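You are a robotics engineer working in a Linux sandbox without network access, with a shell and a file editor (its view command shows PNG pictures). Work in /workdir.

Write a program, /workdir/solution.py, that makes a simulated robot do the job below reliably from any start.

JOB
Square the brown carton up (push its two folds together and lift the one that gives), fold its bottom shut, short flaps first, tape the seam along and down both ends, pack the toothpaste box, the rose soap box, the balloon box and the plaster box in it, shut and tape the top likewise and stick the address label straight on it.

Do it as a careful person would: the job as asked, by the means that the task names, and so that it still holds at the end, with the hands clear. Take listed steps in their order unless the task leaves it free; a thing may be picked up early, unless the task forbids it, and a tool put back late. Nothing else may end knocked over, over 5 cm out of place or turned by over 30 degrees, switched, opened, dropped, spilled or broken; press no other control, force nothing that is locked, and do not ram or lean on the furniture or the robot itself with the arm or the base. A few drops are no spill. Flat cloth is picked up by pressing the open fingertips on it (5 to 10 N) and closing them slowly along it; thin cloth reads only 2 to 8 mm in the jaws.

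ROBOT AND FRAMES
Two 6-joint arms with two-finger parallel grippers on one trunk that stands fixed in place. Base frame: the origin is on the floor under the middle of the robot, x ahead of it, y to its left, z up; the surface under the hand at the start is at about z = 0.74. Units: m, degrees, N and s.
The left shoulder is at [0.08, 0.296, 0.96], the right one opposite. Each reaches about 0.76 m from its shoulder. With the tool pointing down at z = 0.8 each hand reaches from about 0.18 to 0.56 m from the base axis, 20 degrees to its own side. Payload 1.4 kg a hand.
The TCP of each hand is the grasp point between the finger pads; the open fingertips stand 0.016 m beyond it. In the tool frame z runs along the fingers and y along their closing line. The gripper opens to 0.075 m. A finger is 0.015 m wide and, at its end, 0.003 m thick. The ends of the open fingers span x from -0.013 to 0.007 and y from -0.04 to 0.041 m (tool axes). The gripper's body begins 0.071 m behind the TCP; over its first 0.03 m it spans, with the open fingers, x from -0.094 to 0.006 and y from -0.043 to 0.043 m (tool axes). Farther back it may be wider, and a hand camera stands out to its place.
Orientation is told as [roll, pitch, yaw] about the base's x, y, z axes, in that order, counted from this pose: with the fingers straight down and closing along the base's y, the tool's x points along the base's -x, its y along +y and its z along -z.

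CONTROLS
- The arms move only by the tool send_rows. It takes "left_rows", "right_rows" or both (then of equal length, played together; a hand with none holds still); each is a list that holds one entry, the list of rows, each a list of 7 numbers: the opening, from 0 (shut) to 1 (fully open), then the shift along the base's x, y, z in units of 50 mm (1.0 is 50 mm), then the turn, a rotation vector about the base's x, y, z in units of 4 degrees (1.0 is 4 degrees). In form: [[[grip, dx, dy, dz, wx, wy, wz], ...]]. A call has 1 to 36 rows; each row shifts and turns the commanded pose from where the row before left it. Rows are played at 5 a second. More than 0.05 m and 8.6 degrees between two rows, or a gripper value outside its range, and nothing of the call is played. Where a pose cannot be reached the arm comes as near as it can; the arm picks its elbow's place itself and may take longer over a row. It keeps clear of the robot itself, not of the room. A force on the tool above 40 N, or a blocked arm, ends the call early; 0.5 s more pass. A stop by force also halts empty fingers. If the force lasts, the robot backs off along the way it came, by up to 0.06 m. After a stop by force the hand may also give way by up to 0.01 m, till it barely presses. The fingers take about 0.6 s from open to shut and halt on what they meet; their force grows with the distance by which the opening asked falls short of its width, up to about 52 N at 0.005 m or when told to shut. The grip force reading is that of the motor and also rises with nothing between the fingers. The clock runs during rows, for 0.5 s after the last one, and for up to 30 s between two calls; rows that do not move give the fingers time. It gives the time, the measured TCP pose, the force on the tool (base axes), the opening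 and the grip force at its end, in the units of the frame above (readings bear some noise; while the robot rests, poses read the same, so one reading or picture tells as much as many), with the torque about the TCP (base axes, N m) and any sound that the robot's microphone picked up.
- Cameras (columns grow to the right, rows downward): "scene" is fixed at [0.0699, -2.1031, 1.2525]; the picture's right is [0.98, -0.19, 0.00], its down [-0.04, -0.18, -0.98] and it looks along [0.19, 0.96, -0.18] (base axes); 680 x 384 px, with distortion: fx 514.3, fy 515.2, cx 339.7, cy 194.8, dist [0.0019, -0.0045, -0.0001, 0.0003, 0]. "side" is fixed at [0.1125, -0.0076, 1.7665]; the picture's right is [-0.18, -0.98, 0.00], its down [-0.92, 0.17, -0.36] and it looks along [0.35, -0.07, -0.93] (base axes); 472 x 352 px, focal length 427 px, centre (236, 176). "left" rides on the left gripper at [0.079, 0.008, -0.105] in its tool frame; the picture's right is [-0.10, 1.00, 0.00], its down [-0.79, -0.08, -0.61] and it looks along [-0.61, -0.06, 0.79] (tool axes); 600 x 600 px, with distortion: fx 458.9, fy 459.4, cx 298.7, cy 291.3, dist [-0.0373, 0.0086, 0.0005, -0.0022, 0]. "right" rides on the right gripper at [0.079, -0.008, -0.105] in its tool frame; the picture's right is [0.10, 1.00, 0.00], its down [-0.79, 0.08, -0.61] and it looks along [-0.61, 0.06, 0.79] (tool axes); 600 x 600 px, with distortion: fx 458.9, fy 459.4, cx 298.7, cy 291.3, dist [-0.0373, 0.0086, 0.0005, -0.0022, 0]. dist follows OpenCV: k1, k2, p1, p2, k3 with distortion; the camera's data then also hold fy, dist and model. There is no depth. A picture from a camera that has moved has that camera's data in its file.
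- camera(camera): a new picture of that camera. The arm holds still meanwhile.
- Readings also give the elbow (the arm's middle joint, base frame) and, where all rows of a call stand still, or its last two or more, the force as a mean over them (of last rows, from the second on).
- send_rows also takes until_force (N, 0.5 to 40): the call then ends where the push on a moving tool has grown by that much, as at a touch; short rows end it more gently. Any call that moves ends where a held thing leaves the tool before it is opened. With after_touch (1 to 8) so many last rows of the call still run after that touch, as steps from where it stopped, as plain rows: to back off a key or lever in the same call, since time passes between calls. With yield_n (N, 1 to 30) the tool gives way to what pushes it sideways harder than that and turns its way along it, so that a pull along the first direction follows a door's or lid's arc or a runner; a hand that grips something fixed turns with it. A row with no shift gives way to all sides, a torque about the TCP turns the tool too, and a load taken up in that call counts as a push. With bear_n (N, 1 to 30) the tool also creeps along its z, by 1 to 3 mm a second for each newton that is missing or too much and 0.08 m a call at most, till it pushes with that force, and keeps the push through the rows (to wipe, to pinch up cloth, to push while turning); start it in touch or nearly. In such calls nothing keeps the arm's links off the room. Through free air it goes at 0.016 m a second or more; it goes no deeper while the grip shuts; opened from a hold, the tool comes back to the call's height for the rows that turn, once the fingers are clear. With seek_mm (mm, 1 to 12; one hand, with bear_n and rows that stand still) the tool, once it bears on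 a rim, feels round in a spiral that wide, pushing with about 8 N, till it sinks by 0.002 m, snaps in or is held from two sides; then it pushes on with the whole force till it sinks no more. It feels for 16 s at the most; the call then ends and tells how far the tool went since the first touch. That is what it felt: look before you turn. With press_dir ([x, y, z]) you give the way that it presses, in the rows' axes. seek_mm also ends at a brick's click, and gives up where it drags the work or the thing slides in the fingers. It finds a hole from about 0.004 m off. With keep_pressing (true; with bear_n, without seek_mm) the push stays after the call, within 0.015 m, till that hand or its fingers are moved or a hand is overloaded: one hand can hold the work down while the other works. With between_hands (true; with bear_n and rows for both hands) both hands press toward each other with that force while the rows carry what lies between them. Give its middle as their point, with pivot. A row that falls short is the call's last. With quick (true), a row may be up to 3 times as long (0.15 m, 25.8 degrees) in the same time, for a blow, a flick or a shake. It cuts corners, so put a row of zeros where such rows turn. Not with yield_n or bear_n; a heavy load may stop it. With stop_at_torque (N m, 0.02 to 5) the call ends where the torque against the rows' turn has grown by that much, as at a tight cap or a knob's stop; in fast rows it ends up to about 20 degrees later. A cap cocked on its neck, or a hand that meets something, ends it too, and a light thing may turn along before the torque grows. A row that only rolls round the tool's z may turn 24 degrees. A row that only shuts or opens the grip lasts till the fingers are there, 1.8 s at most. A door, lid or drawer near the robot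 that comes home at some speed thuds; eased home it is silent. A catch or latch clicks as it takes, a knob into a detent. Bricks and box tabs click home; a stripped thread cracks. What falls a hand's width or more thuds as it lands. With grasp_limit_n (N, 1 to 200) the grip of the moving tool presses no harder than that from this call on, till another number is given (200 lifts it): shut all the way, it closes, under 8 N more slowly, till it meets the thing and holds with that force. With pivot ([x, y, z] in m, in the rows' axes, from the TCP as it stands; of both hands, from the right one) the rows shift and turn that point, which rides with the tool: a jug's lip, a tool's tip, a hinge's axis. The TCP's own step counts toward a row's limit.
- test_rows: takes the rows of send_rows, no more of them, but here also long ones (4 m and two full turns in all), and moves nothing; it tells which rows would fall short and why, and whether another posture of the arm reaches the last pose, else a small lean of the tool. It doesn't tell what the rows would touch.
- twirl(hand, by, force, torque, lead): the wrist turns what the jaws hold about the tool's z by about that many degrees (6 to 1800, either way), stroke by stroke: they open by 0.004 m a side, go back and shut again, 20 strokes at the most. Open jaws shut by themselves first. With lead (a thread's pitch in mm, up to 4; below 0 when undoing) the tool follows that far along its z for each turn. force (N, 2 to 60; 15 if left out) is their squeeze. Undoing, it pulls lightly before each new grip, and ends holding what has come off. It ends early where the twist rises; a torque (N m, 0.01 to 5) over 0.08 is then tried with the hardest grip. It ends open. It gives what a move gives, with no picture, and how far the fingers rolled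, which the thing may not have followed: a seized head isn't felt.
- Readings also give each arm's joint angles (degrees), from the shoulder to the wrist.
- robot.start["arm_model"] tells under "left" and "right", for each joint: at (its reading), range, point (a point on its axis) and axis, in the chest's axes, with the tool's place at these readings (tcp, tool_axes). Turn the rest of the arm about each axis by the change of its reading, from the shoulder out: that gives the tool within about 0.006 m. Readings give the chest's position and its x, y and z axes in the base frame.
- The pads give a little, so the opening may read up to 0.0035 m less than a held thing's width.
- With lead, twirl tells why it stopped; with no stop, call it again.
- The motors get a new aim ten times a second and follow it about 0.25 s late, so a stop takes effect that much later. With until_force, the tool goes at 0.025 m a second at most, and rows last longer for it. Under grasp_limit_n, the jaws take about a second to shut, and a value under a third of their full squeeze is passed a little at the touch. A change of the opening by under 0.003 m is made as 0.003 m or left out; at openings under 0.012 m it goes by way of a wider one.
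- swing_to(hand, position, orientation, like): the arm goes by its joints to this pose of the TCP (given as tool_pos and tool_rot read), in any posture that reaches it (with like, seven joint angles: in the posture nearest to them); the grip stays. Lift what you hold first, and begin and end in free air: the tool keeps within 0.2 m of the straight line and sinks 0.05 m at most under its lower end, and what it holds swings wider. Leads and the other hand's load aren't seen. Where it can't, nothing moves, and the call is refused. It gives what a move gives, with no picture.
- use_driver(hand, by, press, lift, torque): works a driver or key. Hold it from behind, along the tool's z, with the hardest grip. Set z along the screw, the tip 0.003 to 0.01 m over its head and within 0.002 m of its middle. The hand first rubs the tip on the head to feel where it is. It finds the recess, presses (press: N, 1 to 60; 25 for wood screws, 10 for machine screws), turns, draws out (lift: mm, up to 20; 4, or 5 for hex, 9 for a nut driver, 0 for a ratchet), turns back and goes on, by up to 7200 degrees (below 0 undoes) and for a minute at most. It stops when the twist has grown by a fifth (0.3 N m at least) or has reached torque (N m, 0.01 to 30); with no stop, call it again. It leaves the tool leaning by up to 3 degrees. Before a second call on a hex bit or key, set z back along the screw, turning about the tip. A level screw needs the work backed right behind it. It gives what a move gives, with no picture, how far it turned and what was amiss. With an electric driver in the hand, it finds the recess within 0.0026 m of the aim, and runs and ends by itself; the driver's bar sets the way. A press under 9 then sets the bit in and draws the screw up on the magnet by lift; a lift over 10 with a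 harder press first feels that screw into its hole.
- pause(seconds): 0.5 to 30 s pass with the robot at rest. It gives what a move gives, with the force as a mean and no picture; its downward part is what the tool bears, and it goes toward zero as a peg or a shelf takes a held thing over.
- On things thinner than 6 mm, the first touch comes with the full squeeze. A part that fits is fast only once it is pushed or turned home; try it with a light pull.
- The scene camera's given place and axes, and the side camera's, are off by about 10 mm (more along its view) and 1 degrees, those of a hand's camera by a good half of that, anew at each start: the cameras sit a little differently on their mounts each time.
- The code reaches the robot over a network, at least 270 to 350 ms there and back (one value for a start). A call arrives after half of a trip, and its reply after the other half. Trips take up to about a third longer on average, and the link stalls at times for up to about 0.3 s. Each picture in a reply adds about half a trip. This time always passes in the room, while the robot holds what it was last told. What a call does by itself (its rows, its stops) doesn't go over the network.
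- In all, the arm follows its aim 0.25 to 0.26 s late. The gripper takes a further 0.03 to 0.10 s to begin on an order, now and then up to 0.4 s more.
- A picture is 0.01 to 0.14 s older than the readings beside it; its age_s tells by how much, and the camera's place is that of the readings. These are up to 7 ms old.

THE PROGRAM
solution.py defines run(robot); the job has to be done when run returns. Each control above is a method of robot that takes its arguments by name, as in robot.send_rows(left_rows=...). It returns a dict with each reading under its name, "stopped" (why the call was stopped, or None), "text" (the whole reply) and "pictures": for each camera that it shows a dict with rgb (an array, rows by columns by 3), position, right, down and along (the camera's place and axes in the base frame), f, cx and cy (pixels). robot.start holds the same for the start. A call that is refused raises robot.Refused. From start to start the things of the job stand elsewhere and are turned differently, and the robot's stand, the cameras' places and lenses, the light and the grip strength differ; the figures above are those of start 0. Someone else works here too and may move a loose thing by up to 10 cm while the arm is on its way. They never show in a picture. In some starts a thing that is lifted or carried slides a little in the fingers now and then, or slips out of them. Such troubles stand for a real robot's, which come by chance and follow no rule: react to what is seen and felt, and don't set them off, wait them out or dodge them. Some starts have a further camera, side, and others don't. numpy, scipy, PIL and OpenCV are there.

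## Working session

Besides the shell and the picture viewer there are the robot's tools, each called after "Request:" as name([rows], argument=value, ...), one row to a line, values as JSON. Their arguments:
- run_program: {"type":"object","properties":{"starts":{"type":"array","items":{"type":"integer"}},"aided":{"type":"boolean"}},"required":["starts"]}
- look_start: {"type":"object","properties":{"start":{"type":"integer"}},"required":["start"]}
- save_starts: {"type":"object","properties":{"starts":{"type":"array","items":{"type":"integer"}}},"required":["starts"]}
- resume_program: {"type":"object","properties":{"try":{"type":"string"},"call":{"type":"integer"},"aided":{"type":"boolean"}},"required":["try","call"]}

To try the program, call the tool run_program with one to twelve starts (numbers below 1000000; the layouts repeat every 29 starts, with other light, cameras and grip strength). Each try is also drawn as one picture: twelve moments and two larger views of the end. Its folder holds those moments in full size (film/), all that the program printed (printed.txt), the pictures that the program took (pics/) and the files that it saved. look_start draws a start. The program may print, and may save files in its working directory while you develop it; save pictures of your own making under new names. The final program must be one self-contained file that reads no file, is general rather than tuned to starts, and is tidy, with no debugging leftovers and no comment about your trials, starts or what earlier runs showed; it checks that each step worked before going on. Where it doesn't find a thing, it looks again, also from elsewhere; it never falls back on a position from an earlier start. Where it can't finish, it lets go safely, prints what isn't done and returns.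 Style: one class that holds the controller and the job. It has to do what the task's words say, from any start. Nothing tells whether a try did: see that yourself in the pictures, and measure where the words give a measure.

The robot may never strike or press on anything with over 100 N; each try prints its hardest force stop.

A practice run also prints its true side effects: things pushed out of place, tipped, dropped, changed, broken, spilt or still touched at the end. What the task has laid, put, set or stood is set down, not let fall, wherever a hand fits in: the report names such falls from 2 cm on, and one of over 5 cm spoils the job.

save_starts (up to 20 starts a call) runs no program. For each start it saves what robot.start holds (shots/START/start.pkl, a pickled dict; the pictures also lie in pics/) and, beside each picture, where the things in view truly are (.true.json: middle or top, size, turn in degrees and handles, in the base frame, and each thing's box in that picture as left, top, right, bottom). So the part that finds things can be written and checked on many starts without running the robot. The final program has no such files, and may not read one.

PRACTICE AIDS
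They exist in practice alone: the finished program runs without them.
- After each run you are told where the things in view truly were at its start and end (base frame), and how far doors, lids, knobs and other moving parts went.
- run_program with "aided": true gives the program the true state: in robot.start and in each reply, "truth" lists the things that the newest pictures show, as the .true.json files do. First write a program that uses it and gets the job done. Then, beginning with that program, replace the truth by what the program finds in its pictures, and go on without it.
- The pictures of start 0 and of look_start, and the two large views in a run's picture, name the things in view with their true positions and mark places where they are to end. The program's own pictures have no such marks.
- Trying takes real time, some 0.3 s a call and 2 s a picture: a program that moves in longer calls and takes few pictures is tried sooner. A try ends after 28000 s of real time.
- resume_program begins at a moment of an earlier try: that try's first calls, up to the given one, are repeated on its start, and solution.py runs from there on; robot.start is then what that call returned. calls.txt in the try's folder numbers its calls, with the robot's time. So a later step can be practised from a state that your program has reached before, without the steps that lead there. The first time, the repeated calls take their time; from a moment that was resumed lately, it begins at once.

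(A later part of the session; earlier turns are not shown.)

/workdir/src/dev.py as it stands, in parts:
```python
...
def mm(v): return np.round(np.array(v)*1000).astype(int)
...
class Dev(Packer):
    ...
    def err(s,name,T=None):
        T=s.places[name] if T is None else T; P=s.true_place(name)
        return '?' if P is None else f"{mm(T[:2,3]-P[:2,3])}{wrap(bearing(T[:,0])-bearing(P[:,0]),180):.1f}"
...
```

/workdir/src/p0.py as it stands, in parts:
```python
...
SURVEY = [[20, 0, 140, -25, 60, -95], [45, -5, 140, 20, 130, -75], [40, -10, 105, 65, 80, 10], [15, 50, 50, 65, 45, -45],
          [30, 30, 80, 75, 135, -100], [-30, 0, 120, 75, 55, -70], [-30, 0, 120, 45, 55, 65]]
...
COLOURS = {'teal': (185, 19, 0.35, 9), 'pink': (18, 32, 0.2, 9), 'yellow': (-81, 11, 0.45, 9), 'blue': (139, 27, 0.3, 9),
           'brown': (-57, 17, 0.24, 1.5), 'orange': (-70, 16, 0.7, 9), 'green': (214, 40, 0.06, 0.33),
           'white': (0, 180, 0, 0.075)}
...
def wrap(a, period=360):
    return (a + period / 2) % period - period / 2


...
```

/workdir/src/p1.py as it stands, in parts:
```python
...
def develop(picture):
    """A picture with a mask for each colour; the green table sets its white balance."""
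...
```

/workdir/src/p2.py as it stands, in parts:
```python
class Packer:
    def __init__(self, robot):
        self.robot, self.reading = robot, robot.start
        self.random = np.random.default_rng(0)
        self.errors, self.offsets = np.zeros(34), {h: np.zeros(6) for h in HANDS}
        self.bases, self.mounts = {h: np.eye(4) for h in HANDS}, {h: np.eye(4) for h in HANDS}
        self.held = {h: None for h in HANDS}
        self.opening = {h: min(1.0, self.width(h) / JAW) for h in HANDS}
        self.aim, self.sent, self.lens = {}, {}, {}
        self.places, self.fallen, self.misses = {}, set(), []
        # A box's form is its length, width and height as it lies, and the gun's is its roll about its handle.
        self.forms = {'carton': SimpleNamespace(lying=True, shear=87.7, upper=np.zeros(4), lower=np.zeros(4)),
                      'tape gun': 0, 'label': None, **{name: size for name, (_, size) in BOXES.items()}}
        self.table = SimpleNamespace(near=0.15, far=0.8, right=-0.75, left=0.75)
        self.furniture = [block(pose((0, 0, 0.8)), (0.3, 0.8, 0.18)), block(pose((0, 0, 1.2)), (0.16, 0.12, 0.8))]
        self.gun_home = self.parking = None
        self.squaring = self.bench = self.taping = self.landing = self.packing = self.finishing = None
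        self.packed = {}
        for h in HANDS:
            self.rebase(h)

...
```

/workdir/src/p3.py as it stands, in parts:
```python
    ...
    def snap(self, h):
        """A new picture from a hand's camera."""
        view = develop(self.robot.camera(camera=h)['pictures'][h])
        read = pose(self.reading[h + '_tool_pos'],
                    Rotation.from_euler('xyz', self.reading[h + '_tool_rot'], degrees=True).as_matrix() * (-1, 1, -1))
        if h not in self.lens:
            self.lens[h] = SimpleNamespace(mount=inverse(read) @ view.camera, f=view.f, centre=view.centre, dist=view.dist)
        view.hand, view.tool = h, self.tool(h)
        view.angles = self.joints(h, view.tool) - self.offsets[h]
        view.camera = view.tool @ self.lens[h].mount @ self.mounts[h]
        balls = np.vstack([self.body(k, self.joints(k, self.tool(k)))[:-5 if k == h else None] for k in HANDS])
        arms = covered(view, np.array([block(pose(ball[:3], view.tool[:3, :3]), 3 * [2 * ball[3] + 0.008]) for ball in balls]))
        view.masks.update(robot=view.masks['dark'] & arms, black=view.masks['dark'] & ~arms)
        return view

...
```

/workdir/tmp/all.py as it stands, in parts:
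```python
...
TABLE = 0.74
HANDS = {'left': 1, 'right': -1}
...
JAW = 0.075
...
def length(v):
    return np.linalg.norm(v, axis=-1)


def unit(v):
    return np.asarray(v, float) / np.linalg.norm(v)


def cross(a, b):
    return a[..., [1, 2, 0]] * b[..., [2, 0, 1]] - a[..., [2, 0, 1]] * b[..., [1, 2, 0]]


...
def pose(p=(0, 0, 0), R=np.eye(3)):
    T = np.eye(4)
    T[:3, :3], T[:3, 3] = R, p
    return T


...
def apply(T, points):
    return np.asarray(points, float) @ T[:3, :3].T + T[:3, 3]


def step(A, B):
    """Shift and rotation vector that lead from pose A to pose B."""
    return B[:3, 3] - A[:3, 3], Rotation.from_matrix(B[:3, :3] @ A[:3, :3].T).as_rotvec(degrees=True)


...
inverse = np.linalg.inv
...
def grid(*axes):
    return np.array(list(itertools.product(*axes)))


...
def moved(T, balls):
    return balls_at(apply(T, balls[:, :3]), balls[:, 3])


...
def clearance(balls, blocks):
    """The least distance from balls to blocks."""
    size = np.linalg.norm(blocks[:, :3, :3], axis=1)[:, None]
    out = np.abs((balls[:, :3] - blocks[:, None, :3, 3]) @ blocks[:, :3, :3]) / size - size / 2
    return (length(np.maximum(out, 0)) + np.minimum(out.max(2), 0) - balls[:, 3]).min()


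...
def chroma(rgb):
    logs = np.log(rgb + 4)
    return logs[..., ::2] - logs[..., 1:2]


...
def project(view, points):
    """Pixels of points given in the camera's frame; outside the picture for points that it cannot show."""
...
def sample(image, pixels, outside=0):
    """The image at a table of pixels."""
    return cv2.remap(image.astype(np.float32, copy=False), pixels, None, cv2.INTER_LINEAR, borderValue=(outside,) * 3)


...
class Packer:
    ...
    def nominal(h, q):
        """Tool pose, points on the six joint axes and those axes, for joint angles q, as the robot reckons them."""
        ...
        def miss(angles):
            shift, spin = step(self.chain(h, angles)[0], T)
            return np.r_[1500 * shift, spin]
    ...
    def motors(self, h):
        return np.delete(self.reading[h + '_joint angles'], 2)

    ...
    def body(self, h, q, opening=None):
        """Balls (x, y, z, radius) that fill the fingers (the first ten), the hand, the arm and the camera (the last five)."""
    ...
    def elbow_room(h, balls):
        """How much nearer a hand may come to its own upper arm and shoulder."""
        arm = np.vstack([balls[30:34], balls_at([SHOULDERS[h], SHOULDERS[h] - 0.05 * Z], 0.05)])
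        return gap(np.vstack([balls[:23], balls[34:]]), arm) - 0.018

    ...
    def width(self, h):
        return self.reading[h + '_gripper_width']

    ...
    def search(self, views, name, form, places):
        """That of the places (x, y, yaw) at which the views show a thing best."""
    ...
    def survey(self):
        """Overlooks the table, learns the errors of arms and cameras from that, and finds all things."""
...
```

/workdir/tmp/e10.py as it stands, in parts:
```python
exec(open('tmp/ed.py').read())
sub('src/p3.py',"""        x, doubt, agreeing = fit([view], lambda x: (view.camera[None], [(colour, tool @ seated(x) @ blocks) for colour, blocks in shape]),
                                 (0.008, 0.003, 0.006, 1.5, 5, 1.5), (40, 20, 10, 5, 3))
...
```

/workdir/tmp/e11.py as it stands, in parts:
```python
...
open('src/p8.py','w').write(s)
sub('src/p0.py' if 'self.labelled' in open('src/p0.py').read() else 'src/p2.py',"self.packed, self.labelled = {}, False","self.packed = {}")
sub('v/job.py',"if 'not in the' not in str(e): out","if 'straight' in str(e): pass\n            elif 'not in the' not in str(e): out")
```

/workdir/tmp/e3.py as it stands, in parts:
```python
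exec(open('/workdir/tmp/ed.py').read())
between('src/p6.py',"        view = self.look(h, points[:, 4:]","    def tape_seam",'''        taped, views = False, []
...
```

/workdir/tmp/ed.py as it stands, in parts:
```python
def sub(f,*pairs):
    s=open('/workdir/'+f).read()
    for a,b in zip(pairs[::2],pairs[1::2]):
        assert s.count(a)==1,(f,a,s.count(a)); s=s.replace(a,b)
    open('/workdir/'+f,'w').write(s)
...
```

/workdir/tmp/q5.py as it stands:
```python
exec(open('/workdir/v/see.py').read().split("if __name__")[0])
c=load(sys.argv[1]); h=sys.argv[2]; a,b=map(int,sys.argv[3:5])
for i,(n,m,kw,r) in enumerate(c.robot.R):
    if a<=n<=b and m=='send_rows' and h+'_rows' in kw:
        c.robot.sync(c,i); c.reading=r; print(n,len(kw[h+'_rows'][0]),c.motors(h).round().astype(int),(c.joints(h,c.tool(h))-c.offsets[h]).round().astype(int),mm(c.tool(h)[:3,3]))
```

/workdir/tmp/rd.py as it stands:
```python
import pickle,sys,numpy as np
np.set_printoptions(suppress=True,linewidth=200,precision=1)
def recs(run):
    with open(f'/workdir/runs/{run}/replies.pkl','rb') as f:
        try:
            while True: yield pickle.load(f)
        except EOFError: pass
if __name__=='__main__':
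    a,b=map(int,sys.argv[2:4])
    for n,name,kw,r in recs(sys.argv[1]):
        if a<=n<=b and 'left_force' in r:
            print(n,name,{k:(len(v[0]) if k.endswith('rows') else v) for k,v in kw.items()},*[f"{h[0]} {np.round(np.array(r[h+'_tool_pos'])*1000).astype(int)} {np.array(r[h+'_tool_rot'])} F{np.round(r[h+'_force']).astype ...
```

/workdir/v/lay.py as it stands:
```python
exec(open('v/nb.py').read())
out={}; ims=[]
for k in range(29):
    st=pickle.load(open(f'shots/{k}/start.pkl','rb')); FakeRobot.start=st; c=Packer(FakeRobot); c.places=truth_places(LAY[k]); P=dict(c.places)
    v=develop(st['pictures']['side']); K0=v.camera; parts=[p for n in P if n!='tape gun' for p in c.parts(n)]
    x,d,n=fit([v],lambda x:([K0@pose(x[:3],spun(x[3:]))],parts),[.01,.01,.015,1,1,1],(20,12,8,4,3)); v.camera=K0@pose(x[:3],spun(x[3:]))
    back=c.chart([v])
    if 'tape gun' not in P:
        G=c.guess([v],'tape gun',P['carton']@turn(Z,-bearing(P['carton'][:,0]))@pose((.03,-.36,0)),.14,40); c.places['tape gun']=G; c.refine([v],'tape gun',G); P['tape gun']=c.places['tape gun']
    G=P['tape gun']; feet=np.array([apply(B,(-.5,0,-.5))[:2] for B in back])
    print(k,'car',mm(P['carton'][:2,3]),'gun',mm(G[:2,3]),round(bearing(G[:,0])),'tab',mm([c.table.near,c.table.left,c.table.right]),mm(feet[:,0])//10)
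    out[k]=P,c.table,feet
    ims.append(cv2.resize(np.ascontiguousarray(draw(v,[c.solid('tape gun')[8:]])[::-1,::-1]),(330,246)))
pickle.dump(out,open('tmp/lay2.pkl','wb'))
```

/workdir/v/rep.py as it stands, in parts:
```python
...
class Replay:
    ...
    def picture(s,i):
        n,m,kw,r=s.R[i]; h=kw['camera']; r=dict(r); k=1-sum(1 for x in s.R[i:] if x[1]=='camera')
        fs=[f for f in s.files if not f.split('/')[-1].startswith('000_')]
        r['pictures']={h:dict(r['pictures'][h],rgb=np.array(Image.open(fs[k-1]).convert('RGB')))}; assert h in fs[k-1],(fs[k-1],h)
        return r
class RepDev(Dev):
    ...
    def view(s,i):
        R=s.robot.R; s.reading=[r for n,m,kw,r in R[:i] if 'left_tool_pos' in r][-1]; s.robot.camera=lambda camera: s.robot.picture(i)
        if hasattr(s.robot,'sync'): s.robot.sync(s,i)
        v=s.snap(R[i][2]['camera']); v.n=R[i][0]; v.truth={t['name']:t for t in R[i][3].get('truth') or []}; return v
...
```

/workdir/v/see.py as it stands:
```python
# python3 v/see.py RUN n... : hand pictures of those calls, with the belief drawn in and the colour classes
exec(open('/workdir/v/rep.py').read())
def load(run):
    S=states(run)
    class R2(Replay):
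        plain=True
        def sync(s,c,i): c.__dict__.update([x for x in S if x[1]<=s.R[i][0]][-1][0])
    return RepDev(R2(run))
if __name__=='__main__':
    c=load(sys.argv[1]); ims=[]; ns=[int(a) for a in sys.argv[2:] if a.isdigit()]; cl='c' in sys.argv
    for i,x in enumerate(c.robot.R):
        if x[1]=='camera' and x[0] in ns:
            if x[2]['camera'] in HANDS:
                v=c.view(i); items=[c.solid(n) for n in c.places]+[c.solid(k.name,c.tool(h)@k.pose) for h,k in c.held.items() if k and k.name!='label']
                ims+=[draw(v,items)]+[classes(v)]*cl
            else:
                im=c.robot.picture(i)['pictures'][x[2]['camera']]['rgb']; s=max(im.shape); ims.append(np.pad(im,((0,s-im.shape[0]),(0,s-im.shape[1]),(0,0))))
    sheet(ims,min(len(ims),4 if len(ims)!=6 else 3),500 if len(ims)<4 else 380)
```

```bash
cd /workdir; cat > tmp/u2.py <<'E'
exec(open('/workdir/v/see.py').read().split("if __name__")[0])
import pickle,re,glob
c=load('089_start39'); 
for h in HANDS: c.bases[h]=np.eye(4)
out=pickle.load(open(glob.glob('runs/088*/tests.pkl')[0],'rb'))
D=[]
for Q,t in out:
    m=re.search(r'row (\d+): the arm would meet the other arm; short by ([\d.]+) m and ([\d.]+)',t)
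    if not m or not t.startswith('left') or int(m[1])<6: continue
    k=int(m[1])-1; sh=float(m[2]); L=Q['left']; st=length(c.nominal('left',L[k])[0][:3,3]-c.nominal('left',L[k-1])[0][:3,3])
    ang=length(step(c.nominal('left',L[k])[0],c.nominal('left',L[k-1])[0])[1])
    back=min(sh/max(st,1e-4),4)
    ql=L[k]-(L[k]-L[k-1])*back
    D.append((ql,Q['right'][k]))
print(len(D)); pickle.dump(D,open('tmp/bd.pkl','wb'))
names=['fi']*10+['pa']*9+['mo']*3+['wr','fe','el']+['fo']*5+['up']*4+['ca']*5
from collections import defaultdict
S=defaultdict(list)
for l,r in D:
    L,R=c.body('left',l,.5),c.body('right',r,.3); G=length(L[:,None,:3]-R[:,:3])-L[:,3:]-R[:,3]; k=np.unravel_index(G.argmin(),G.shape)
    S[names[k[0]],names[k[1]]].append(G.min()*1000)
for k,v in S.items(): print(k,len(v),np.percentile(v,[0,10,50,90,100]).round())
print(len(c.body('left',l,.5)))
E
python3 tmp/u2.py
```

```text
349
('el', 'fo') 20 [ 3.  7. 16. 33. 38.]
('ca', 'el') 74 [-6. 11. 21. 27. 38.]
('ca', 'fo') 119 [-7.  1. 25. 38. 45.]
('fo', 'fo') 64 [ 4. 20. 39. 47. 50.]
('el', 'wr') 10 [ 3.  6. 15. 25. 26.]
('fo', 'el') 2 [22. 22. 23. 24. 24.]
('ca', 'ca') 9 [-20. -17.  -1.  16.  40.]
('ca', 'up') 12 [-10.  -6.  -0.  29.  44.]
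('fo', 'wr') 3 [ 7.  8. 13. 22. 25.]
('mo', 'ca') 3 [-10.  -9.  -3.   7.  10.]
('fe', 'fo') 8 [33. 35. 39. 46. 48.]
('up', 'fe') 2 [12. 12. 13. 13. 13.]
('fi', 'fo') 1 [6. 6. 6. 6. 6.]
('up', 'wr') 4 [ 8.  8.  9. 15. 18.]
('fe', 'el') 1 [27. 27. 27. 27. 27.]
('pa', 'el') 2 [32. 33. 34. 35. 35.]
('mo', 'fo') 2 [29. 30. 32. 34. 35.]
('fe', 'ca') 2 [ 4.  4.  7. 10. 10.]
('ca', 'fe') 3 [-1. -0.  2.  7.  8.]
('el', 'fe') 1 [21. 21. 21. 21. 21.]
('mo', 'el') 2 [17. 17. 19. 21. 22.]
('fi', 'fi') 1 [21. 21. 21. 21. 21.]
('fi', 'ca') 1 [-6. -6. -6. -6. -6.]
('fo', 'ca') 1 [14. 14. 14. 14. 14.]
('pa', 'fo') 1 [32. 32. 32. 32. 32.]
('pa', 'ca') 1 [0. 0. 0. 0. 0.]
39
```

```bash
cd /workdir; cat > tmp/u3.py <<'E'
exec(open('/workdir/v/see.py').read().split("if __name__")[0])
import pickle
D=pickle.load(open('tmp/bd.pkl','rb'))
def frames(h,q):
    T,(S,sh,el,fo,wr,_),ax=Packer.nominal(h,q); side=HANDS[h]
    def fr(a,b):
        x=unit(b-a); y=ax[1]; z=cross(x,y); return pose(a,np.column_stack([x,y*side,z]))
    Tm=T@np.diag([1,side,1,1.])
    return np.array([fr(sh,el),fr(el,fo),fr(fo,wr),Tm])
F={h:np.array([frames(h,d[i]) for d in D]) for i,h in enumerate(HANDS)}
# capsules: frame, a, b, r
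C0=[(0,(0,0,0),(.264,0,0),.045),(1,(0,0,0),(.02,0,0),.06),(1,(0.03,0,-.03),(.252,0,0),.05),(2,(0,0,0),(.074,0,0),.045),(3,(-.044,0,-.18),(-.044,0,-.08),.045),(3,(0.0,0,-.12),(.085,0,-.118),.025),(3,(-.04,0,-.07),(0,0,0),.03)]
x0=np.array([[*a,*b,r] for _,a,b,r in C0]); fi=[k for k,*_ in C0]
t=np.linspace(0,1,9)[:,None]
def gaps(x):
    x=x.reshape(-1,7); B={}
    for h in HANDS:
        B[h]=np.concatenate([np.einsum('nij,kj->nki',F[h][:,f,:3,:3],p[:3]+t*(p[3:6]-p[:3]))+F[h][:,f,None,:3,3] for f,p in zip(fi,x)],1)
    r=np.repeat(x[:,6],9); G=length(B['left'][:,:,None]-B['right'][:,None])-r[:,None]-r
    G=G.reshape(len(G),-1); return G.min(1),G.argmin(1)
res=lambda x: np.r_[gaps(x)[0]/.003,(x-x0.ravel())/.03]
print(np.percentile(gaps(x0)[0]*1000,[0,10,50,90,100]).round())
r=least_squares(res,x0.ravel(),loss='soft_l1',max_nfev=25); g,k=gaps(r.x)
print(np.percentile(g*1000,[0,2,10,50,90,98,100]).round()); print(mm(r.x.reshape(-1,7)))
from collections import Counter; print(Counter((int(a//63//9),int(a%63//9)) for a in k))
E
time python3 tmp/u3.py
```

```text
[-58. -19.   9.  39.  53.]
[-12.  -9.  -5.   0.   4.   8.  27.]
[[  -2  -17  -13  278   -2   -1   48]
 [   2   30    4   62   27   62   47]
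 [  62   -7   60  248   25  -13   37]
 [  -7   -5   -8   69    6   65   36]
 [ -56   -5 -183  -42    8  -68   40]
 [   6   16  -68   87    9 -122   12]
 [ -43    1  -68    0    8    9   13]]
Counter({(5, 1): 156, (2, 1): 73, (5, 2): 28, (3, 1): 23, (1, 3): 17, (4, 1): 11, (5, 0): 9, (2, 2): 8, (0, 3): 5, (2, 5): 5, (0, 2): 4, (2, 3): 4, (5, 5): 3, (5, 3): 2, (0, 1): 1})
real	0m55.977s
user	0m51.391s
sys	0m6.371s
```

```bash
cd /workdir; sed -n 1,40p runs/089_start17/log.txt | cut -c1-170; python3 tmp/rd.py 089_start17 69 71 | cut -c1-200; python3 tmp/q5.py 089_start17 right 69 71; grep -l "robot's body" runs/0[78]*/log.txt
```

```text
== 0 find the things #0 t0
  cal 2960 [array([-0.6,  0.2, -0.3, -2.4, -2.9,  0.9]), array([-0.9,  0.4, -0.9,  1.4, -1.8,  2.7])]
   [ 120  800 -820  510] cart tape labe toot rose ball plas
== 1 make room #32 t89
   #47 confirm balloon box 0.66 0.0 [-1  0] 0.0
   >> #71 right hand out of reach, approached as far as the arm can: row 2 (row 2: the arm would meet the robot's body; short by 0.005 m and 0.0 degrees)
Trying to make room: an arm cannot get there.
     play:532<play:1822<move:552<go:555<put:989 #71
   >> #94 right hand out of reach, approached as far as the arm can: row 2 (row 2: the arm would meet the robot's body; short by 0.004 m and 0.0 degrees)
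Trying to make room: an arm cannot get there.
     play:532<play:1822<move:552<go:555<put:989 #94
   >> #118 right hand out of reach, approached as far as the arm can: row 2 (row 2: the arm would meet the robot's body; short by 0.004 m and 0.0 degrees)
Trying to make room: an arm cannot get there.
     play:532<play:1822<move:552<go:555<put:989 #118
   >> #142 right hand out of reach, approached as far as the arm can: row 3 (row 3: the arm would meet the robot's body; short by 0.009 m and 0.0 degrees)
Trying to make room: an arm cannot get there.
     play:532<play:1822<move:552<go:555<put:989 #142
gave up: make room
69 send_rows {'right_rows': 4} l [ 314  427 1057] [  3.9 -43.2  23.1] F[0 0 1] w58 r [ 377 -352  823] [-0.9  1.4 79.6] F[ 0 -1  0] w49 
70 send_rows {'right_rows': 36} l [ 314  427 1057] [  4.  -43.1  23.1] F[ 0  0 -1] w58 r [ 243 -374  822] [   0.3   -2.3 -115.8] F[1 0 0] w49 
71 send_rows {'right_rows': 4} l [ 314  427 1057] [  4.  -43.1  23.1] F[1 0 0] w58 r [ 243 -372  806] [   0.4   -2.3 -115.9] F[0 0 1] w49 
69 4 [ -1  21 117  41  92 -80] [ -1  21 118  41  92 -80] [ 376 -356  822]
70 36 [-33  -4 147  36  92  83] [-33  -4 148  36  92  83] [ 249 -376  823]
71 4 [-32  -1 149  32  92  83] [-33  -1 150  32  92  83] [ 249 -374  807]
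runs/081_start4/log.txt
runs/089_start17/log.txt
```

```bash
cd /workdir; grep "robot's body" runs/081_start4/log.txt | cut -c1-200; grep -l "robot's body" runs/*/printed.txt; cat > tmp/u4.py <<'E'
exec(open('/workdir/v/see.py').read().split("if __name__")[0])
c=load(sys.argv[1]); a=int(sys.argv[2]); h=sys.argv[3]
for i,(n,m,kw,r) in enumerate(c.robot.R):
    if n==a:
        c.robot.sync(c,i); c.reading=r
        B=moved(inverse(c.bases[h]),c.body(h,c.motors(h),c.width(h)/JAW))
        for k in np.argsort(B[:,0]-B[:,3])[:14]: print(k,mm(B[k]))
        print(mm(clearance(B,np.array(c.furniture[:1]))),mm(clearance(B,np.array(c.furniture[1:2]))),mm(c.elbow_room(h,B)))
E
python3 tmp/u4.py 089_start17 71 right
```

```text
   >> #39 left hand out of reach, approached as far as the arm can: row 2 (row 2: the arm would meet the robot's body; short by 0.011 m and 1.0 degrees)
24 [  72 -308 1224   48]
33 [  73 -308 1171   42]
32 [  74 -309 1118   42]
31 [  75 -310 1066   42]
30 [  76 -310 1013   42]
25 [ 127 -343 1231   32]
26 [ 147 -355 1194   32]
27 [ 166 -368 1158   32]
28 [ 186 -380 1121   32]
9 [ 176 -426  867   14]
10 [ 183 -425  883   19]
7 [ 186 -404  856   17]
29 [ 205 -393 1085   32]
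13 [ 197 -396  882   19]
20 200 81
```

View /workdir/runs/089_start17/film.png

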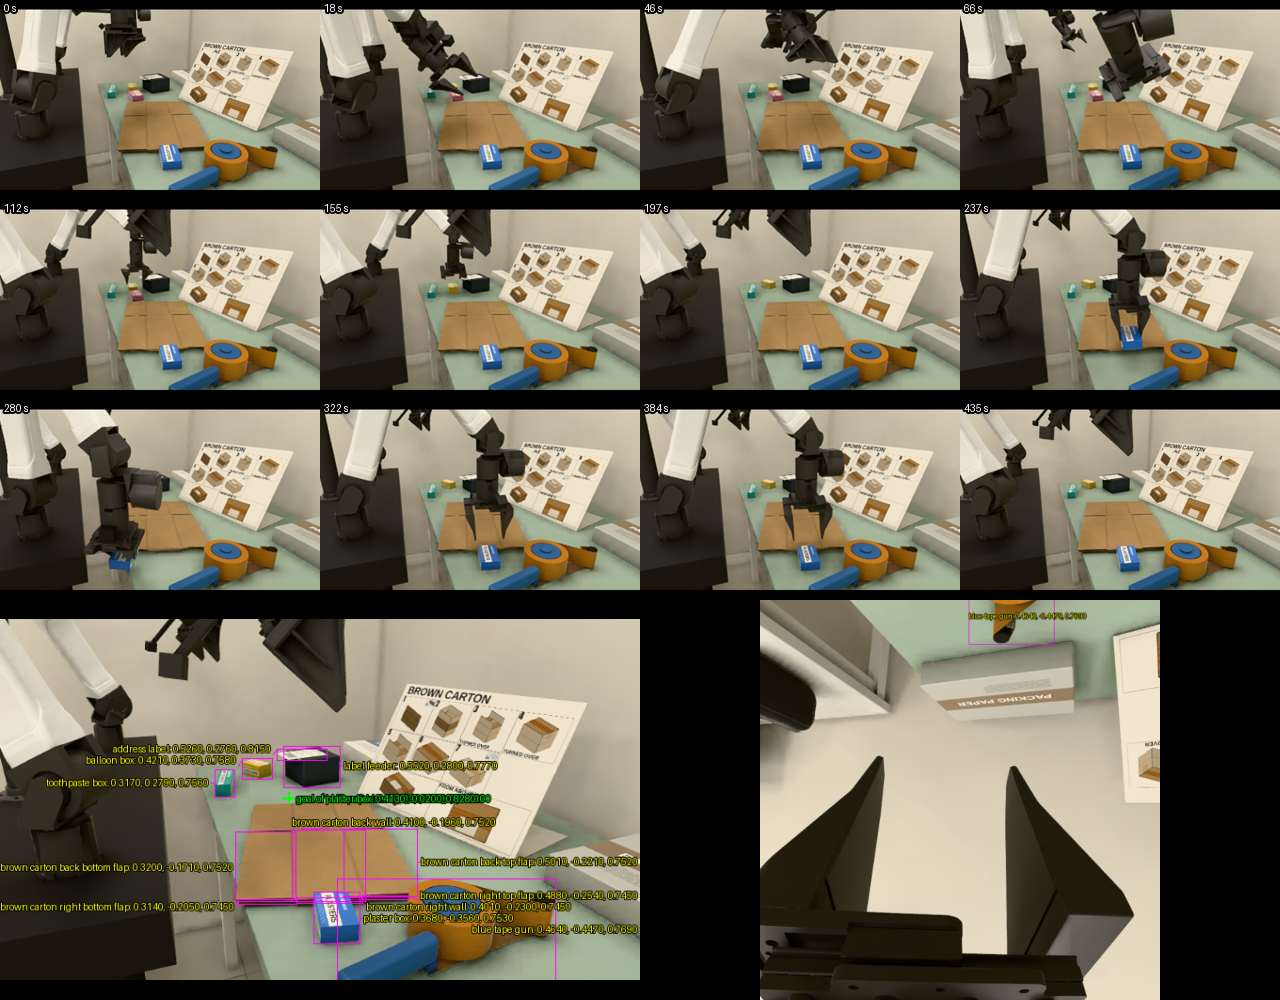

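```bash
cd /workdir; sed -n 1,62p src/p1.py | cut -c1-160; for f in runs/08[79]_start*/log.txt; do echo $f $(sed -n 3p $f | cut -c1-26); done; sed -n 1,30p v/see.py | cut -c1-200
```

```text
# -------------------------------------------------------------------- pictures

CUBE_EDGES = [np.roll([[a, b, -0.5], [a, b, 0.5]], k, 1) for k in range(3) for a in (-0.5, 0.5) for b in (-0.5, 0.5)]
RAYS = grid(*2 * [np.linspace(-0.63, 0.63, 70)], [1])


def chroma(rgb):
    logs = np.log(rgb + 4)
    return logs[..., ::2] - logs[..., 1:2]


def develop(picture):
    """A picture with a mask for each colour; the green table sets its white balance."""
    rgb = cv2.GaussianBlur(np.asarray(picture['rgb'], np.float32), (0, 0), 0.7)
    c, light = chroma(cv2.GaussianBlur(rgb, (0, 0), 0.8)), rgb.max(-1)
    table = c[(np.abs(c.sum(-1) + 0.26) < 0.13) & (np.abs(c[..., 0] - c[..., 1]) < 0.16) & (light > 90)]
    c -= (np.median(table[::7], 0) if len(table) > 8000 else (-0.1, -0.12)) + np.array([0.12, 0.08])
    hue, strength = np.degrees(np.arctan2(c[..., 1], c[..., 0])), length(c)
    masks = {name: (np.abs(wrap(hue - mid)) < spread) & (low < strength) & (strength < high)
             & (light > (150 if name == 'white' else 55)) for name, (mid, spread, low, high) in COLOURS.items()}
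    shade = (np.abs(hue + 72) < 8) & (strength > 0.5) & (55 < light) & (light < 110)
    masks.update(brown=masks['brown'] | shade, yellow=masks['yellow'] & ~shade)
    masks['green'] &= cv2.dilate(np.uint8(masks['teal']), np.ones((9, 9))) == 0
    masks['dark'] = (light < 55) | (light < 95) & (strength < 0.45) & ~(masks['green'] & (light > 70))
    axes = Rotation.from_matrix(np.column_stack([picture[k] for k in ('right', 'down', 'along')])).as_matrix()
    return SimpleNamespace(rgb=rgb, masks=masks, camera=pose(picture['position'], axes),
                           f=np.array([picture['f'], picture.get('fy', picture['f'])]),
                           centre=np.array([picture['cx'], picture['cy']]), dist=picture.get('dist', np.zeros(5)))


def project(view, points):
    """Pixels of points given in the camera's frame; outside the picture for points that it cannot show."""
    xy = points[..., :2] / np.maximum(points[..., 2:], 1e-3)
    x, y = xy[..., :1], xy[..., 1:]
    r2, (k1, k2, p1, p2, k3) = x * x + y * y, view.dist
    bent = xy * (1 + r2 * (k1 + r2 * (k2 + r2 * k3)) + 2 * (p1 * y + p2 * x)) + r2 * (p2, p1)
    return np.where(r2 < 1.2, bent * view.f + view.centre, -99).astype(np.float32)


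def sample(image, pixels, outside=0):
    """The image at a table of pixels."""
    return cv2.remap(image.astype(np.float32, copy=False), pixels, None, cv2.INTER_LINEAR, borderValue=(outside,) * 3)


def unclear(view, colour):
    """Where a picture does not tell whether a thing of this colour ends: on the dark robot and on the thing's other parts."""
    masks, others = view.masks, {'brown': 'dark', 'orange': 'blue', 'white': 'robot'}
    return masks['robot' if colour in ('white', 'black') else 'dark'] | masks[others.get(colour, 'white')]


def evidence(view, colour, points):
    """For a table of points in the base frame: 1 where the picture shows the colour, -1 where it shows the bare table."""
    return sample(1.0 * view.masks[colour] - view.masks['green'], project(view, apply(inverse(view.camera), points)))


def covered(view, blocks):
    """The part of a picture that these blocks take up, generously."""
    cover = np.zeros(view.rgb.shape[:2], np.uint8)
    for B in inverse(view.camera) @ blocks:
        pixels = project(view, spots([B], 0.02))
        pixels = pixels[(pixels != -99).all(1)].astype(np.int32)
        if len(pixels):
runs/087_start1/log.txt [ 310 800 -540 660] c
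runs/087_start10/log.txt [ 300 800 -540 680] c
runs/087_start12/log.txt [ 260 800 -650 560] c
runs/087_start13/log.txt [ 260 800 -700 510] c
runs/087_start14/log.txt [ 260 790 -550 660] c
runs/087_start4/log.txt [ 260 800 -590 610] c
runs/087_start7/log.txt [ 240 800 -590 610] c
runs/087_start8/log.txt [ 350 800 -640 560] c
runs/089_start15/log.txt [ 290 800 -590 610] c
runs/089_start16/log.txt [ 200 770 -740 460] c
runs/089_start17/log.txt [ 120 800 -820 510] c
runs/089_start18/log.txt [ 310 800 -600 610] c
runs/089_start19/log.txt [ 350 800 -700 510] c
runs/089_start20/log.txt [ 250 800 -600 610] c
runs/089_start36/log.txt [ 250 790 -590 610] c
runs/089_start39/log.txt [ 300 800 -550 680] c
# python3 v/see.py RUN n... : hand pictures of those calls, with the belief drawn in and the colour classes
exec(open('/workdir/v/rep.py').read())
def load(run):
    S=states(run)
    class R2(Replay):
        plain=True
        def sync(s,c,i): c.__dict__.update([x for x in S if x[1]<=s.R[i][0]][-1][0])
    return RepDev(R2(run))
if __name__=='__main__':
    c=load(sys.argv[1]); ims=[]; ns=[int(a) for a in sys.argv[2:] if a.isdigit()]; cl='c' in sys.argv
    for i,x in enumerate(c.robot.R):
        if x[1]=='camera' and x[0] in ns:
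            if x[2]['camera'] in HANDS:
                v=c.view(i); items=[c.solid(n) for n in c.places]+[c.solid(k.name,c.tool(h)@k.pose) for h,k in c.held.items() if k and k.name!='label']
                ims+=[draw(v,items)]+[classes(v)]*cl
            else:
                im=c.robot.picture(i)['pictures'][x[2]['camera']]['rgb']; s=max(im.shape); ims.append(np.pad(im,((0,s-im.shape[0]),(0,s-im.shape[1]),(0,0))))
    sheet(ims,min(len(ims),4 if len(ims)!=6 else 3),500 if len(ims)<4 else 380)
```

```bash
cd /workdir; grep -n "camera" runs/089_start17/calls.txt | head -16 | cut -c1-60 | tr '\n' ';'; python3 v/see.py 089_start17 $(python3 - <<'E'
exec(open('/workdir/v/see.py').read().split("if __name__")[0])
c=load('089_start17'); print(*[x[0] for x in c.robot.R if x[1]=='camera' and x[0]<33][1:8:2])
E
) c
```

```text
2:2 5.7 s camera;4:4 11.4 s camera;6:6 14.9 s camera;8:8 18.4 s camera;10:10 22.6 s camera;12:12 26.9 s camera;14:14 33.0 s camera;16:16 36.3 s camera;18:18 41.2 s camera;20:20 46.1 s camera;22:22 51.2 s camera;24:24 56.3 s camera;26:26 61.1 s camera;28:28 66.0 s camera;30:30 86.5 s camera;32:32 89.7 s camera;
```

View /workdir/tmp/m.png

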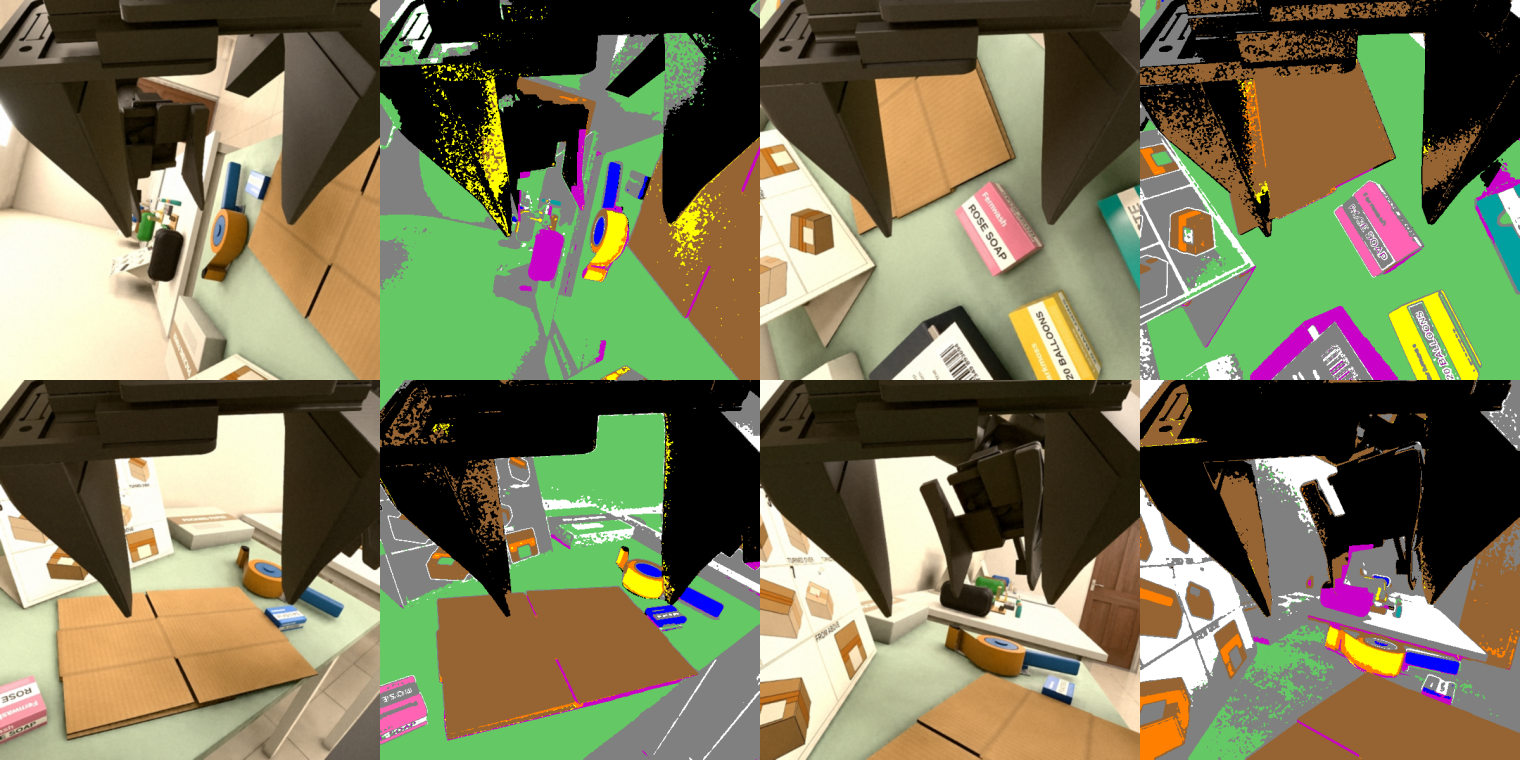

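```bash
cd /workdir; cat v/rep.py | cut -c1-220 | head -40; cat > tmp/u5.py <<'E'
exec(open('/workdir/v/see.py').read().split("if __name__")[0])
import glob
P=grid(np.arange(.38,.6,.004),np.arange(-.5,.46,.004),[TABLE])
for d in sorted(glob.glob('runs/08[79]_start*')):
    c=load(d[5:]); o={h:[] for h in HANDS}
    for i,x in enumerate(c.robot.R):
        if x[1]=='camera' and x[0]<30 and x[2]['camera'] in HANDS:
            v=c.view(i); px=sample(v.rgb,project(v,apply(inverse(v.camera),P))[None])[0]; ch=chroma(px); L=px.max(1)
            ok=(L>85)&(L<245)&(length(ch+.1)<.28)
            if ok.sum()>300: o[v.hand].append([*np.median(ch[ok],0)*100,np.median(L[ok])])
    print(d[5:],*[f"{h[0]} med{np.median(a,0).round()} sd{np.std(a,0).round()} n{len(a)}" for h,a in o.items()])
E
python3 tmp/u5.py
```

```text
# offline replay helpers: views(run) gives a Dev controller and the hand views of a recorded try
exec(open('/workdir/v/nb.py').read()); exec(open('/workdir/src/dev.py').read())
def records(run):
    R=[]
    with open(f'/workdir/runs/{run}/replies.pkl','rb') as f:
        try:
            while True: R.append(pickle.load(f))
        except EOFError: pass
    return R
def states(run):
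    R=[]
    with open(f'/workdir/runs/{run}/state.pkl','rb') as f:
        try:
            while True: R.append(pickle.load(f))
        except EOFError: pass
    return R
class Replay:
    plain=True; Refused=RuntimeError
    def __init__(s,run):
        s.run=run; s.R=records(run); s.start=s.R[0][3]; s.n=0; s.truth={}; s.fresh=[]; s.files=sorted(glob.glob(f'/workdir/runs/{run}/pics/*.png'))
        for n,m,kw,r in s.R:
            for t in r.get('truth') or []: s.truth.setdefault(t['name'],t)
        s.fresh=list(s.truth)
    def picture(s,i):
        n,m,kw,r=s.R[i]; h=kw['camera']; r=dict(r); k=1-sum(1 for x in s.R[i:] if x[1]=='camera')
        fs=[f for f in s.files if not f.split('/')[-1].startswith('000_')]
        r['pictures']={h:dict(r['pictures'][h],rgb=np.array(Image.open(fs[k-1]).convert('RGB')))}; assert h in fs[k-1],(fs[k-1],h)
        return r
class RepDev(Dev):
    def __init__(s,robot): s.held={h:None for h in HANDS}; super().__init__(robot)
    def save(s): pass
    def view(s,i):
        R=s.robot.R; s.reading=[r for n,m,kw,r in R[:i] if 'left_tool_pos' in r][-1]; s.robot.camera=lambda camera: s.robot.picture(i)
        if hasattr(s.robot,'sync'): s.robot.sync(s,i)
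        v=s.snap(R[i][2]['camera']); v.n=R[i][0]; v.truth={t['name']:t for t in R[i][3].get('truth') or []}; return v
    def all_views(s): return [s.view(i) for i,x in enumerate(s.robot.R) if x[1]=='camera' and x[2]['camera'] in HANDS]
def sheet(ims,cols,size,name='/workdir/tmp/m.png'):
    ims=[cv2.resize(np.ascontiguousarray(i),(size,size*i.shape[0]//i.shape[1]),interpolation=cv2.INTER_AREA) for i in ims]; ims+=[ims[0]*0]*(-len(ims)%cols)
    Image.fromarray(np.vstack([np.hstack(ims[i:i+cols]) for i in range(0,len(ims),cols)])).save(name)
PAL={'green':(100,200,100),'white':(255,255,255),'dark':(0,0,0),'brown':(150,100,50),'orange':(255,128,0),'teal':(0,160,160),'pink':(255,100,180),'yellow':(255,255,0),'blue':(0,0,255),'black':(200,0,200)}
087_start1 l med[-10. -11. 150.] sd[1. 1. 7.] n7 r med[ -8. -13. 185.] sd[ 0.  0. 14.] n7
087_start10 l med[ -8. -15. 134.] sd[1. 1. 6.] n7 r med[ -6. -17. 182.] sd[ 0.  0. 19.] n7
087_start12 l med[-16. -13. 161.] sd[ 1.  0. 17.] n7 r med[-13. -10. 160.] sd[ 1.  1. 19.] n7
087_start13 l med[-16.  -9. 180.] sd[ 1.  1. 14.] n7 r med[-16.  -8. 167.] sd[1. 1. 6.] n7
087_start14 l med[-10. -11. 169.] sd[1. 0. 9.] n7 r med[ -8. -13. 149.] sd[1. 1. 8.] n7
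087_start4 l med[ -6. -14. 157.] sd[ 1.  1. 17.] n7 r med[ -8. -13. 185.] sd[ 0.  1. 25.] n7
087_start7 l med[-18. -13. 149.] sd[ 1.  0. 10.] n7 r med[-12. -16. 154.] sd[ 1.  1. 20.] n7
087_start8 l med[ -3. -17. 150.] sd[ 1.  1. 13.] n7 r med[ -9. -15. 155.] sd[ 1.  1. 12.] n7
089_start15 l med[ -9. -11. 168.] sd[1. 1. 5.] n7 r med[ -5. -12. 180.] sd[ 1.  1. 16.] n7
089_start16 l med[-13. -12. 199.] sd[ 1.  1. 11.] n7 r med[-10. -15. 171.] sd[ 1.  1. 22.] n7
089_start17 l med[ -3. -20. 194.] sd[ 1.  1. 18.] n7 r med[ -8. -17. 187.] sd[ 1.  0. 11.] n7
089_start18 l med[-10. -14. 164.] sd[ 1.  1. 18.] n7 r med[-10. -12. 160.] sd[0. 0. 9.] n7
089_start19 l med[-10. -12. 158.] sd[ 1.  1. 14.] n7 r med[ -8. -14. 179.] sd[ 0.  1. 12.] n7
089_start20 l med[ -9. -12. 188.] sd[ 1.  1. 20.] n7 r med[ -8. -13. 175.] sd[ 1.  1. 17.] n7
089_start36 l med[ -6. -17. 140.] sd[ 1.  1. 11.] n7 r med[ -8. -18. 152.] sd[ 1.  1. 31.] n7
089_start39 l med[ -9. -16. 152.] sd[1. 1. 7.] n7 r med[ -8. -17. 137.] sd[ 0.  1. 13.] n7
```

```bash
cd /workdir; cat tmp/ed.py; cat tmp/r1.py | cut -c1-200; grep -n "develop" -r src v/*.py | cut -c1-120; cat > tmp/e12.py <<'E'
exec(open('/workdir/tmp/ed.py').read())
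s=open('src/p1.py').read()
a=s.index('def develop'); b=s.index('def project')
s=s[:a]+'''def develop(picture, casts):
    """A picture with a mask for each colour. Its camera's first few views of the green table, kept in casts, set the white balance."""
    axes = Rotation.from_matrix(np.column_stack([picture[k] for k in ('right', 'down', 'along')])).as_matrix()
    rgb = cv2.GaussianBlur(np.asarray(picture['rgb'], np.float32), (0, 0), 0.7)
    view = SimpleNamespace(rgb=rgb, camera=pose(picture['position'], axes), f=np.array([picture['f'], picture.get('fy', picture['f'])]),
                           centre=np.array([picture['cx'], picture['cy']]), dist=picture.get('dist', np.zeros(5)))
    table = sample(rgb, project(view, apply(inverse(view.camera), TABLE_SPOTS))[None])[0]
    table = chroma(table[(np.abs(table.max(1) - 165) < 80) & (length(chroma(table) + (0.1, 0.14)) < 0.2)])
    if len(table) > 300 and len(casts) < len(SURVEY):
        casts.append(np.median(table, 0))
    c, light = chroma(cv2.GaussianBlur(rgb, (0, 0), 0.8)) - np.median(casts or [(-0.1, -0.14)], 0) - (0.12, 0.08), rgb.max(-1)
    hue, strength = np.degrees(np.arctan2(c[..., 1], c[..., 0])), length(c)
    view.masks = masks = {name: (np.abs(wrap(hue - mid)) < spread) & (low < strength) & (strength < high)
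                          & (light > (150 if name == 'white' else 55)) for name, (mid, spread, low, high) in COLOURS.items()}
    shade, glare = (np.abs(hue + 72) < 8) & (strength > 0.5) & (55 < light) & (light < 110), (light > 248) & (strength < 0.2)
    masks.update(brown=masks['brown'] | shade, yellow=masks['yellow'] & ~shade, white=masks['white'] | glare)
    masks['green'] &= ~glare & (cv2.dilate(np.uint8(masks['teal']), np.ones((9, 9))) == 0)
    masks['dark'] = (light < 55) | (light < 95) & (strength < 0.45) & ~(masks['green'] & (light > 70))
    return view


'''+s[b:]
s=s.replace("RAYS = grid(*2 * [np.linspace(-0.63, 0.63, 70)], [1])\n","RAYS = grid(*2 * [np.linspace(-0.63, 0.63, 70)], [1])\nTABLE_SPOTS = grid(np.arange(0.38, 0.6, 0.004), np.arange(-0.5, 0.46, 0.004), [TABLE])\n")
open('src/p1.py','w').write(s)
sub('src/p3.py',"['pictures'][h])\n        read","['pictures'][h], self.casts[h])\n        read")
sub('src/p0.py',"        self.aim, self.sent, self.lens = {}, {}, {}\n","        self.aim, self.sent, self.lens, self.casts = {}, {}, {}, {h: [] for h in HANDS}\n") if 'self.aim, self.sent, self.lens' in open('src/p0.py').read() else sub('src/p2.py',"        self.aim, self.sent, self.lens = {}, {}, {}\n","        self.aim, self.sent, self.lens, self.casts = {}, {}, {}, {h: [] for h in HANDS}\n")
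E
python3 tmp/e12.py; grep -n "casts" src/p[023].py | cut -c1-140
```

```text
def sub(f,*pairs):
    s=open('/workdir/'+f).read()
    for a,b in zip(pairs[::2],pairs[1::2]):
        assert s.count(a)==1,(f,a,s.count(a)); s=s.replace(a,b)
    open('/workdir/'+f,'w').write(s)
def between(f,a,b,new):
    s=open('/workdir/'+f).read(); i=s.index(a); j=s.index(b,i) if b else len(s); open('/workdir/'+f,'w').write(s[:i]+new+s[j:])
exec(open('/workdir/v/rep.py').read())
run=sys.argv[1]
c=RepDev(Replay(run)); c.verbose=len(sys.argv)>2; V=c.all_views(); print(len(V)); it=iter(V)
c.travel=lambda *a,**k: True; c.snap=lambda h: next(it); c.find=lambda n,*a: print('find',n)
c.survey(); print(vars(c.table),[c.offsets[h] for h in HANDS]); print(*[n[:4]+c.err(n) for n in c.places])


src/p3.py:40:        view = develop(self.robot.camera(camera=h)['pictures'][h])
src/p1.py:12:def develop(picture):
v/base.py:21:        v=develop(dict(d['cam'],rgb=np.array(Image.open(f).convert('RGB')))); v.h=h=d['h']; v.file=f
v/lay.py:5:    v=develop(st['pictures']['side']); K0=v.camera; parts=[p for n in P if n!='tape gun' for p in c.parts(n)]
v/nb.py:18:    p=FakeRobot.start['pictures'][h]; v=develop(p); r=FakeRobot.start
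v/vis.py:17:def develop(picture):
src/p2.py:9:        self.aim, self.sent, self.lens, self.casts = {}, {}, {}, {h: [] for h in HANDS}
src/p3.py:40:        view = develop(self.robot.camera(camera=h)['pictures'][h], self.casts[h])
```

```bash
cd /workdir; sed -i 's/v=develop(p);/v=develop(p,[]);/' v/nb.py; sed -i "s/develop(st\['pictures'\]\['side'\])/develop(st['pictures']['side'],[])/" v/lay.py
cat > tmp/r1.py <<'E'
exec(open('/workdir/v/rep.py').read())
for run in sys.argv[1:]:
    c=RepDev(Replay(run)); ids=iter([i for i,x in enumerate(c.robot.R) if x[1]=='camera' and x[2]['camera'] in HANDS]); snap=c.snap
    def nxt(h):
        c.snap=snap; v=c.view(next(ids)); c.snap=nxt; return v
    c.travel=lambda *a,**k: True; c.snap=nxt; miss=[]; c.find=lambda n,*a,**k: miss.append(n[:4])
    c.survey(); print(run,mm(list(vars(c.table).values())),*[n[:2]+c.err(n).replace('  ',' ') for n in c.places],miss,flush=True)
E
(python3 tmp/r1.py 089_start17 089_start16 087_start8 089_start15 087_start13 > tmp/o1.txt 2>&1 &  python3 tmp/r1.py 087_start7 089_start36 089_start18 087_start12 089_start20 > tmp/o2.txt 2>&1; wait); cat tmp/o1.txt tmp/o2.txt
```

```text
089_start17 [ 260  800 -700  510] ca[ 0 -3]-0.4 ta[-3 -3]-0.3 la[ 5 -2]-0.4 to[5 0]-0.3 ro[ 4 -2]-0.4 ba[ 5 -1]-0.5 pl[10 49]-0.1 []
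089_start16 [ 200  750 -740  460] ca[-9 1]-0.0 ta[-8 1]0.2 la[-10  4]-0.6 to[-10  3]0.0 ro[-10  3]0.4 ba[-10  3]0.0 pl[-9 1]0.3 []
087_start8 [ 350  800 -640  560] ca[1 0]0.3 ta[2 0]-0.2 la[0 0]0.0 to[ 0 -1]0.2 ro[1 0]0.3 ba[0 0]-0.4 pl[2 0]-0.8 []
089_start15 [ 290  800 -590  610] ca[-17  3]-0.1 ta[-16  2]0.5 la[-17  3]-0.0 to[-17  3]-0.2 ro[-16  3]0.4 ba[-16  3]-0.7 pl[-17  2]0.3 []
087_start13 [ 260  800 -710  520] ca[0 4]0.4 ta[1 5]0.1 la[-2 6]9.6 to[-2 5]-0.2 ro[-3 4]0.4 ba[-3 6]0.7 pl[1 3]1.2 []
087_start7 [ 240  800 -590  610] ca[-14  6]0.4 ta[-11  8]0.5 la[-16  6]0.6 to[-16  5]0.0 ro[-17  6]0.0 ba[-17  7]0.1 pl[-11  5]0.7 []
089_start36 [ 250  790 -590  610] ca[-12  6]0.4 ta[-10  7]0.4 la[-15  6]0.6 to[-15  6]0.5 ro[-17  7]-0.5 ba[-17  7]-0.3 pl[-10  4]0.4 []
089_start18 [ 310  800 -600  610] ca[12 -1]-0.1 ta[12 -2]-0.0 la[13 -1]-0.0 to[13 0]0.1 ro[13 -1]-0.3 ba[15 1]0.2 pl[11 -1]0.2 []
087_start12 [ 260  800 -650  560] ca[5 2]0.3 ta[7 3]0.0 la[6 2]-0.1 to[5 3]0.2 ro[5 2]0.2 ba[5 2]-0.1 pl[7 1]0.2 []
089_start20 [ 250  800 -600  610] ca[-6 -3]-0.4 ta[-8 -3]-0.2 la[-3 -3]-0.0 to[-3 -1]0.0 ro[-5 -1]-0.8 ba[-4 0]-0.1 pl[-9 -3]-0.8 []
```

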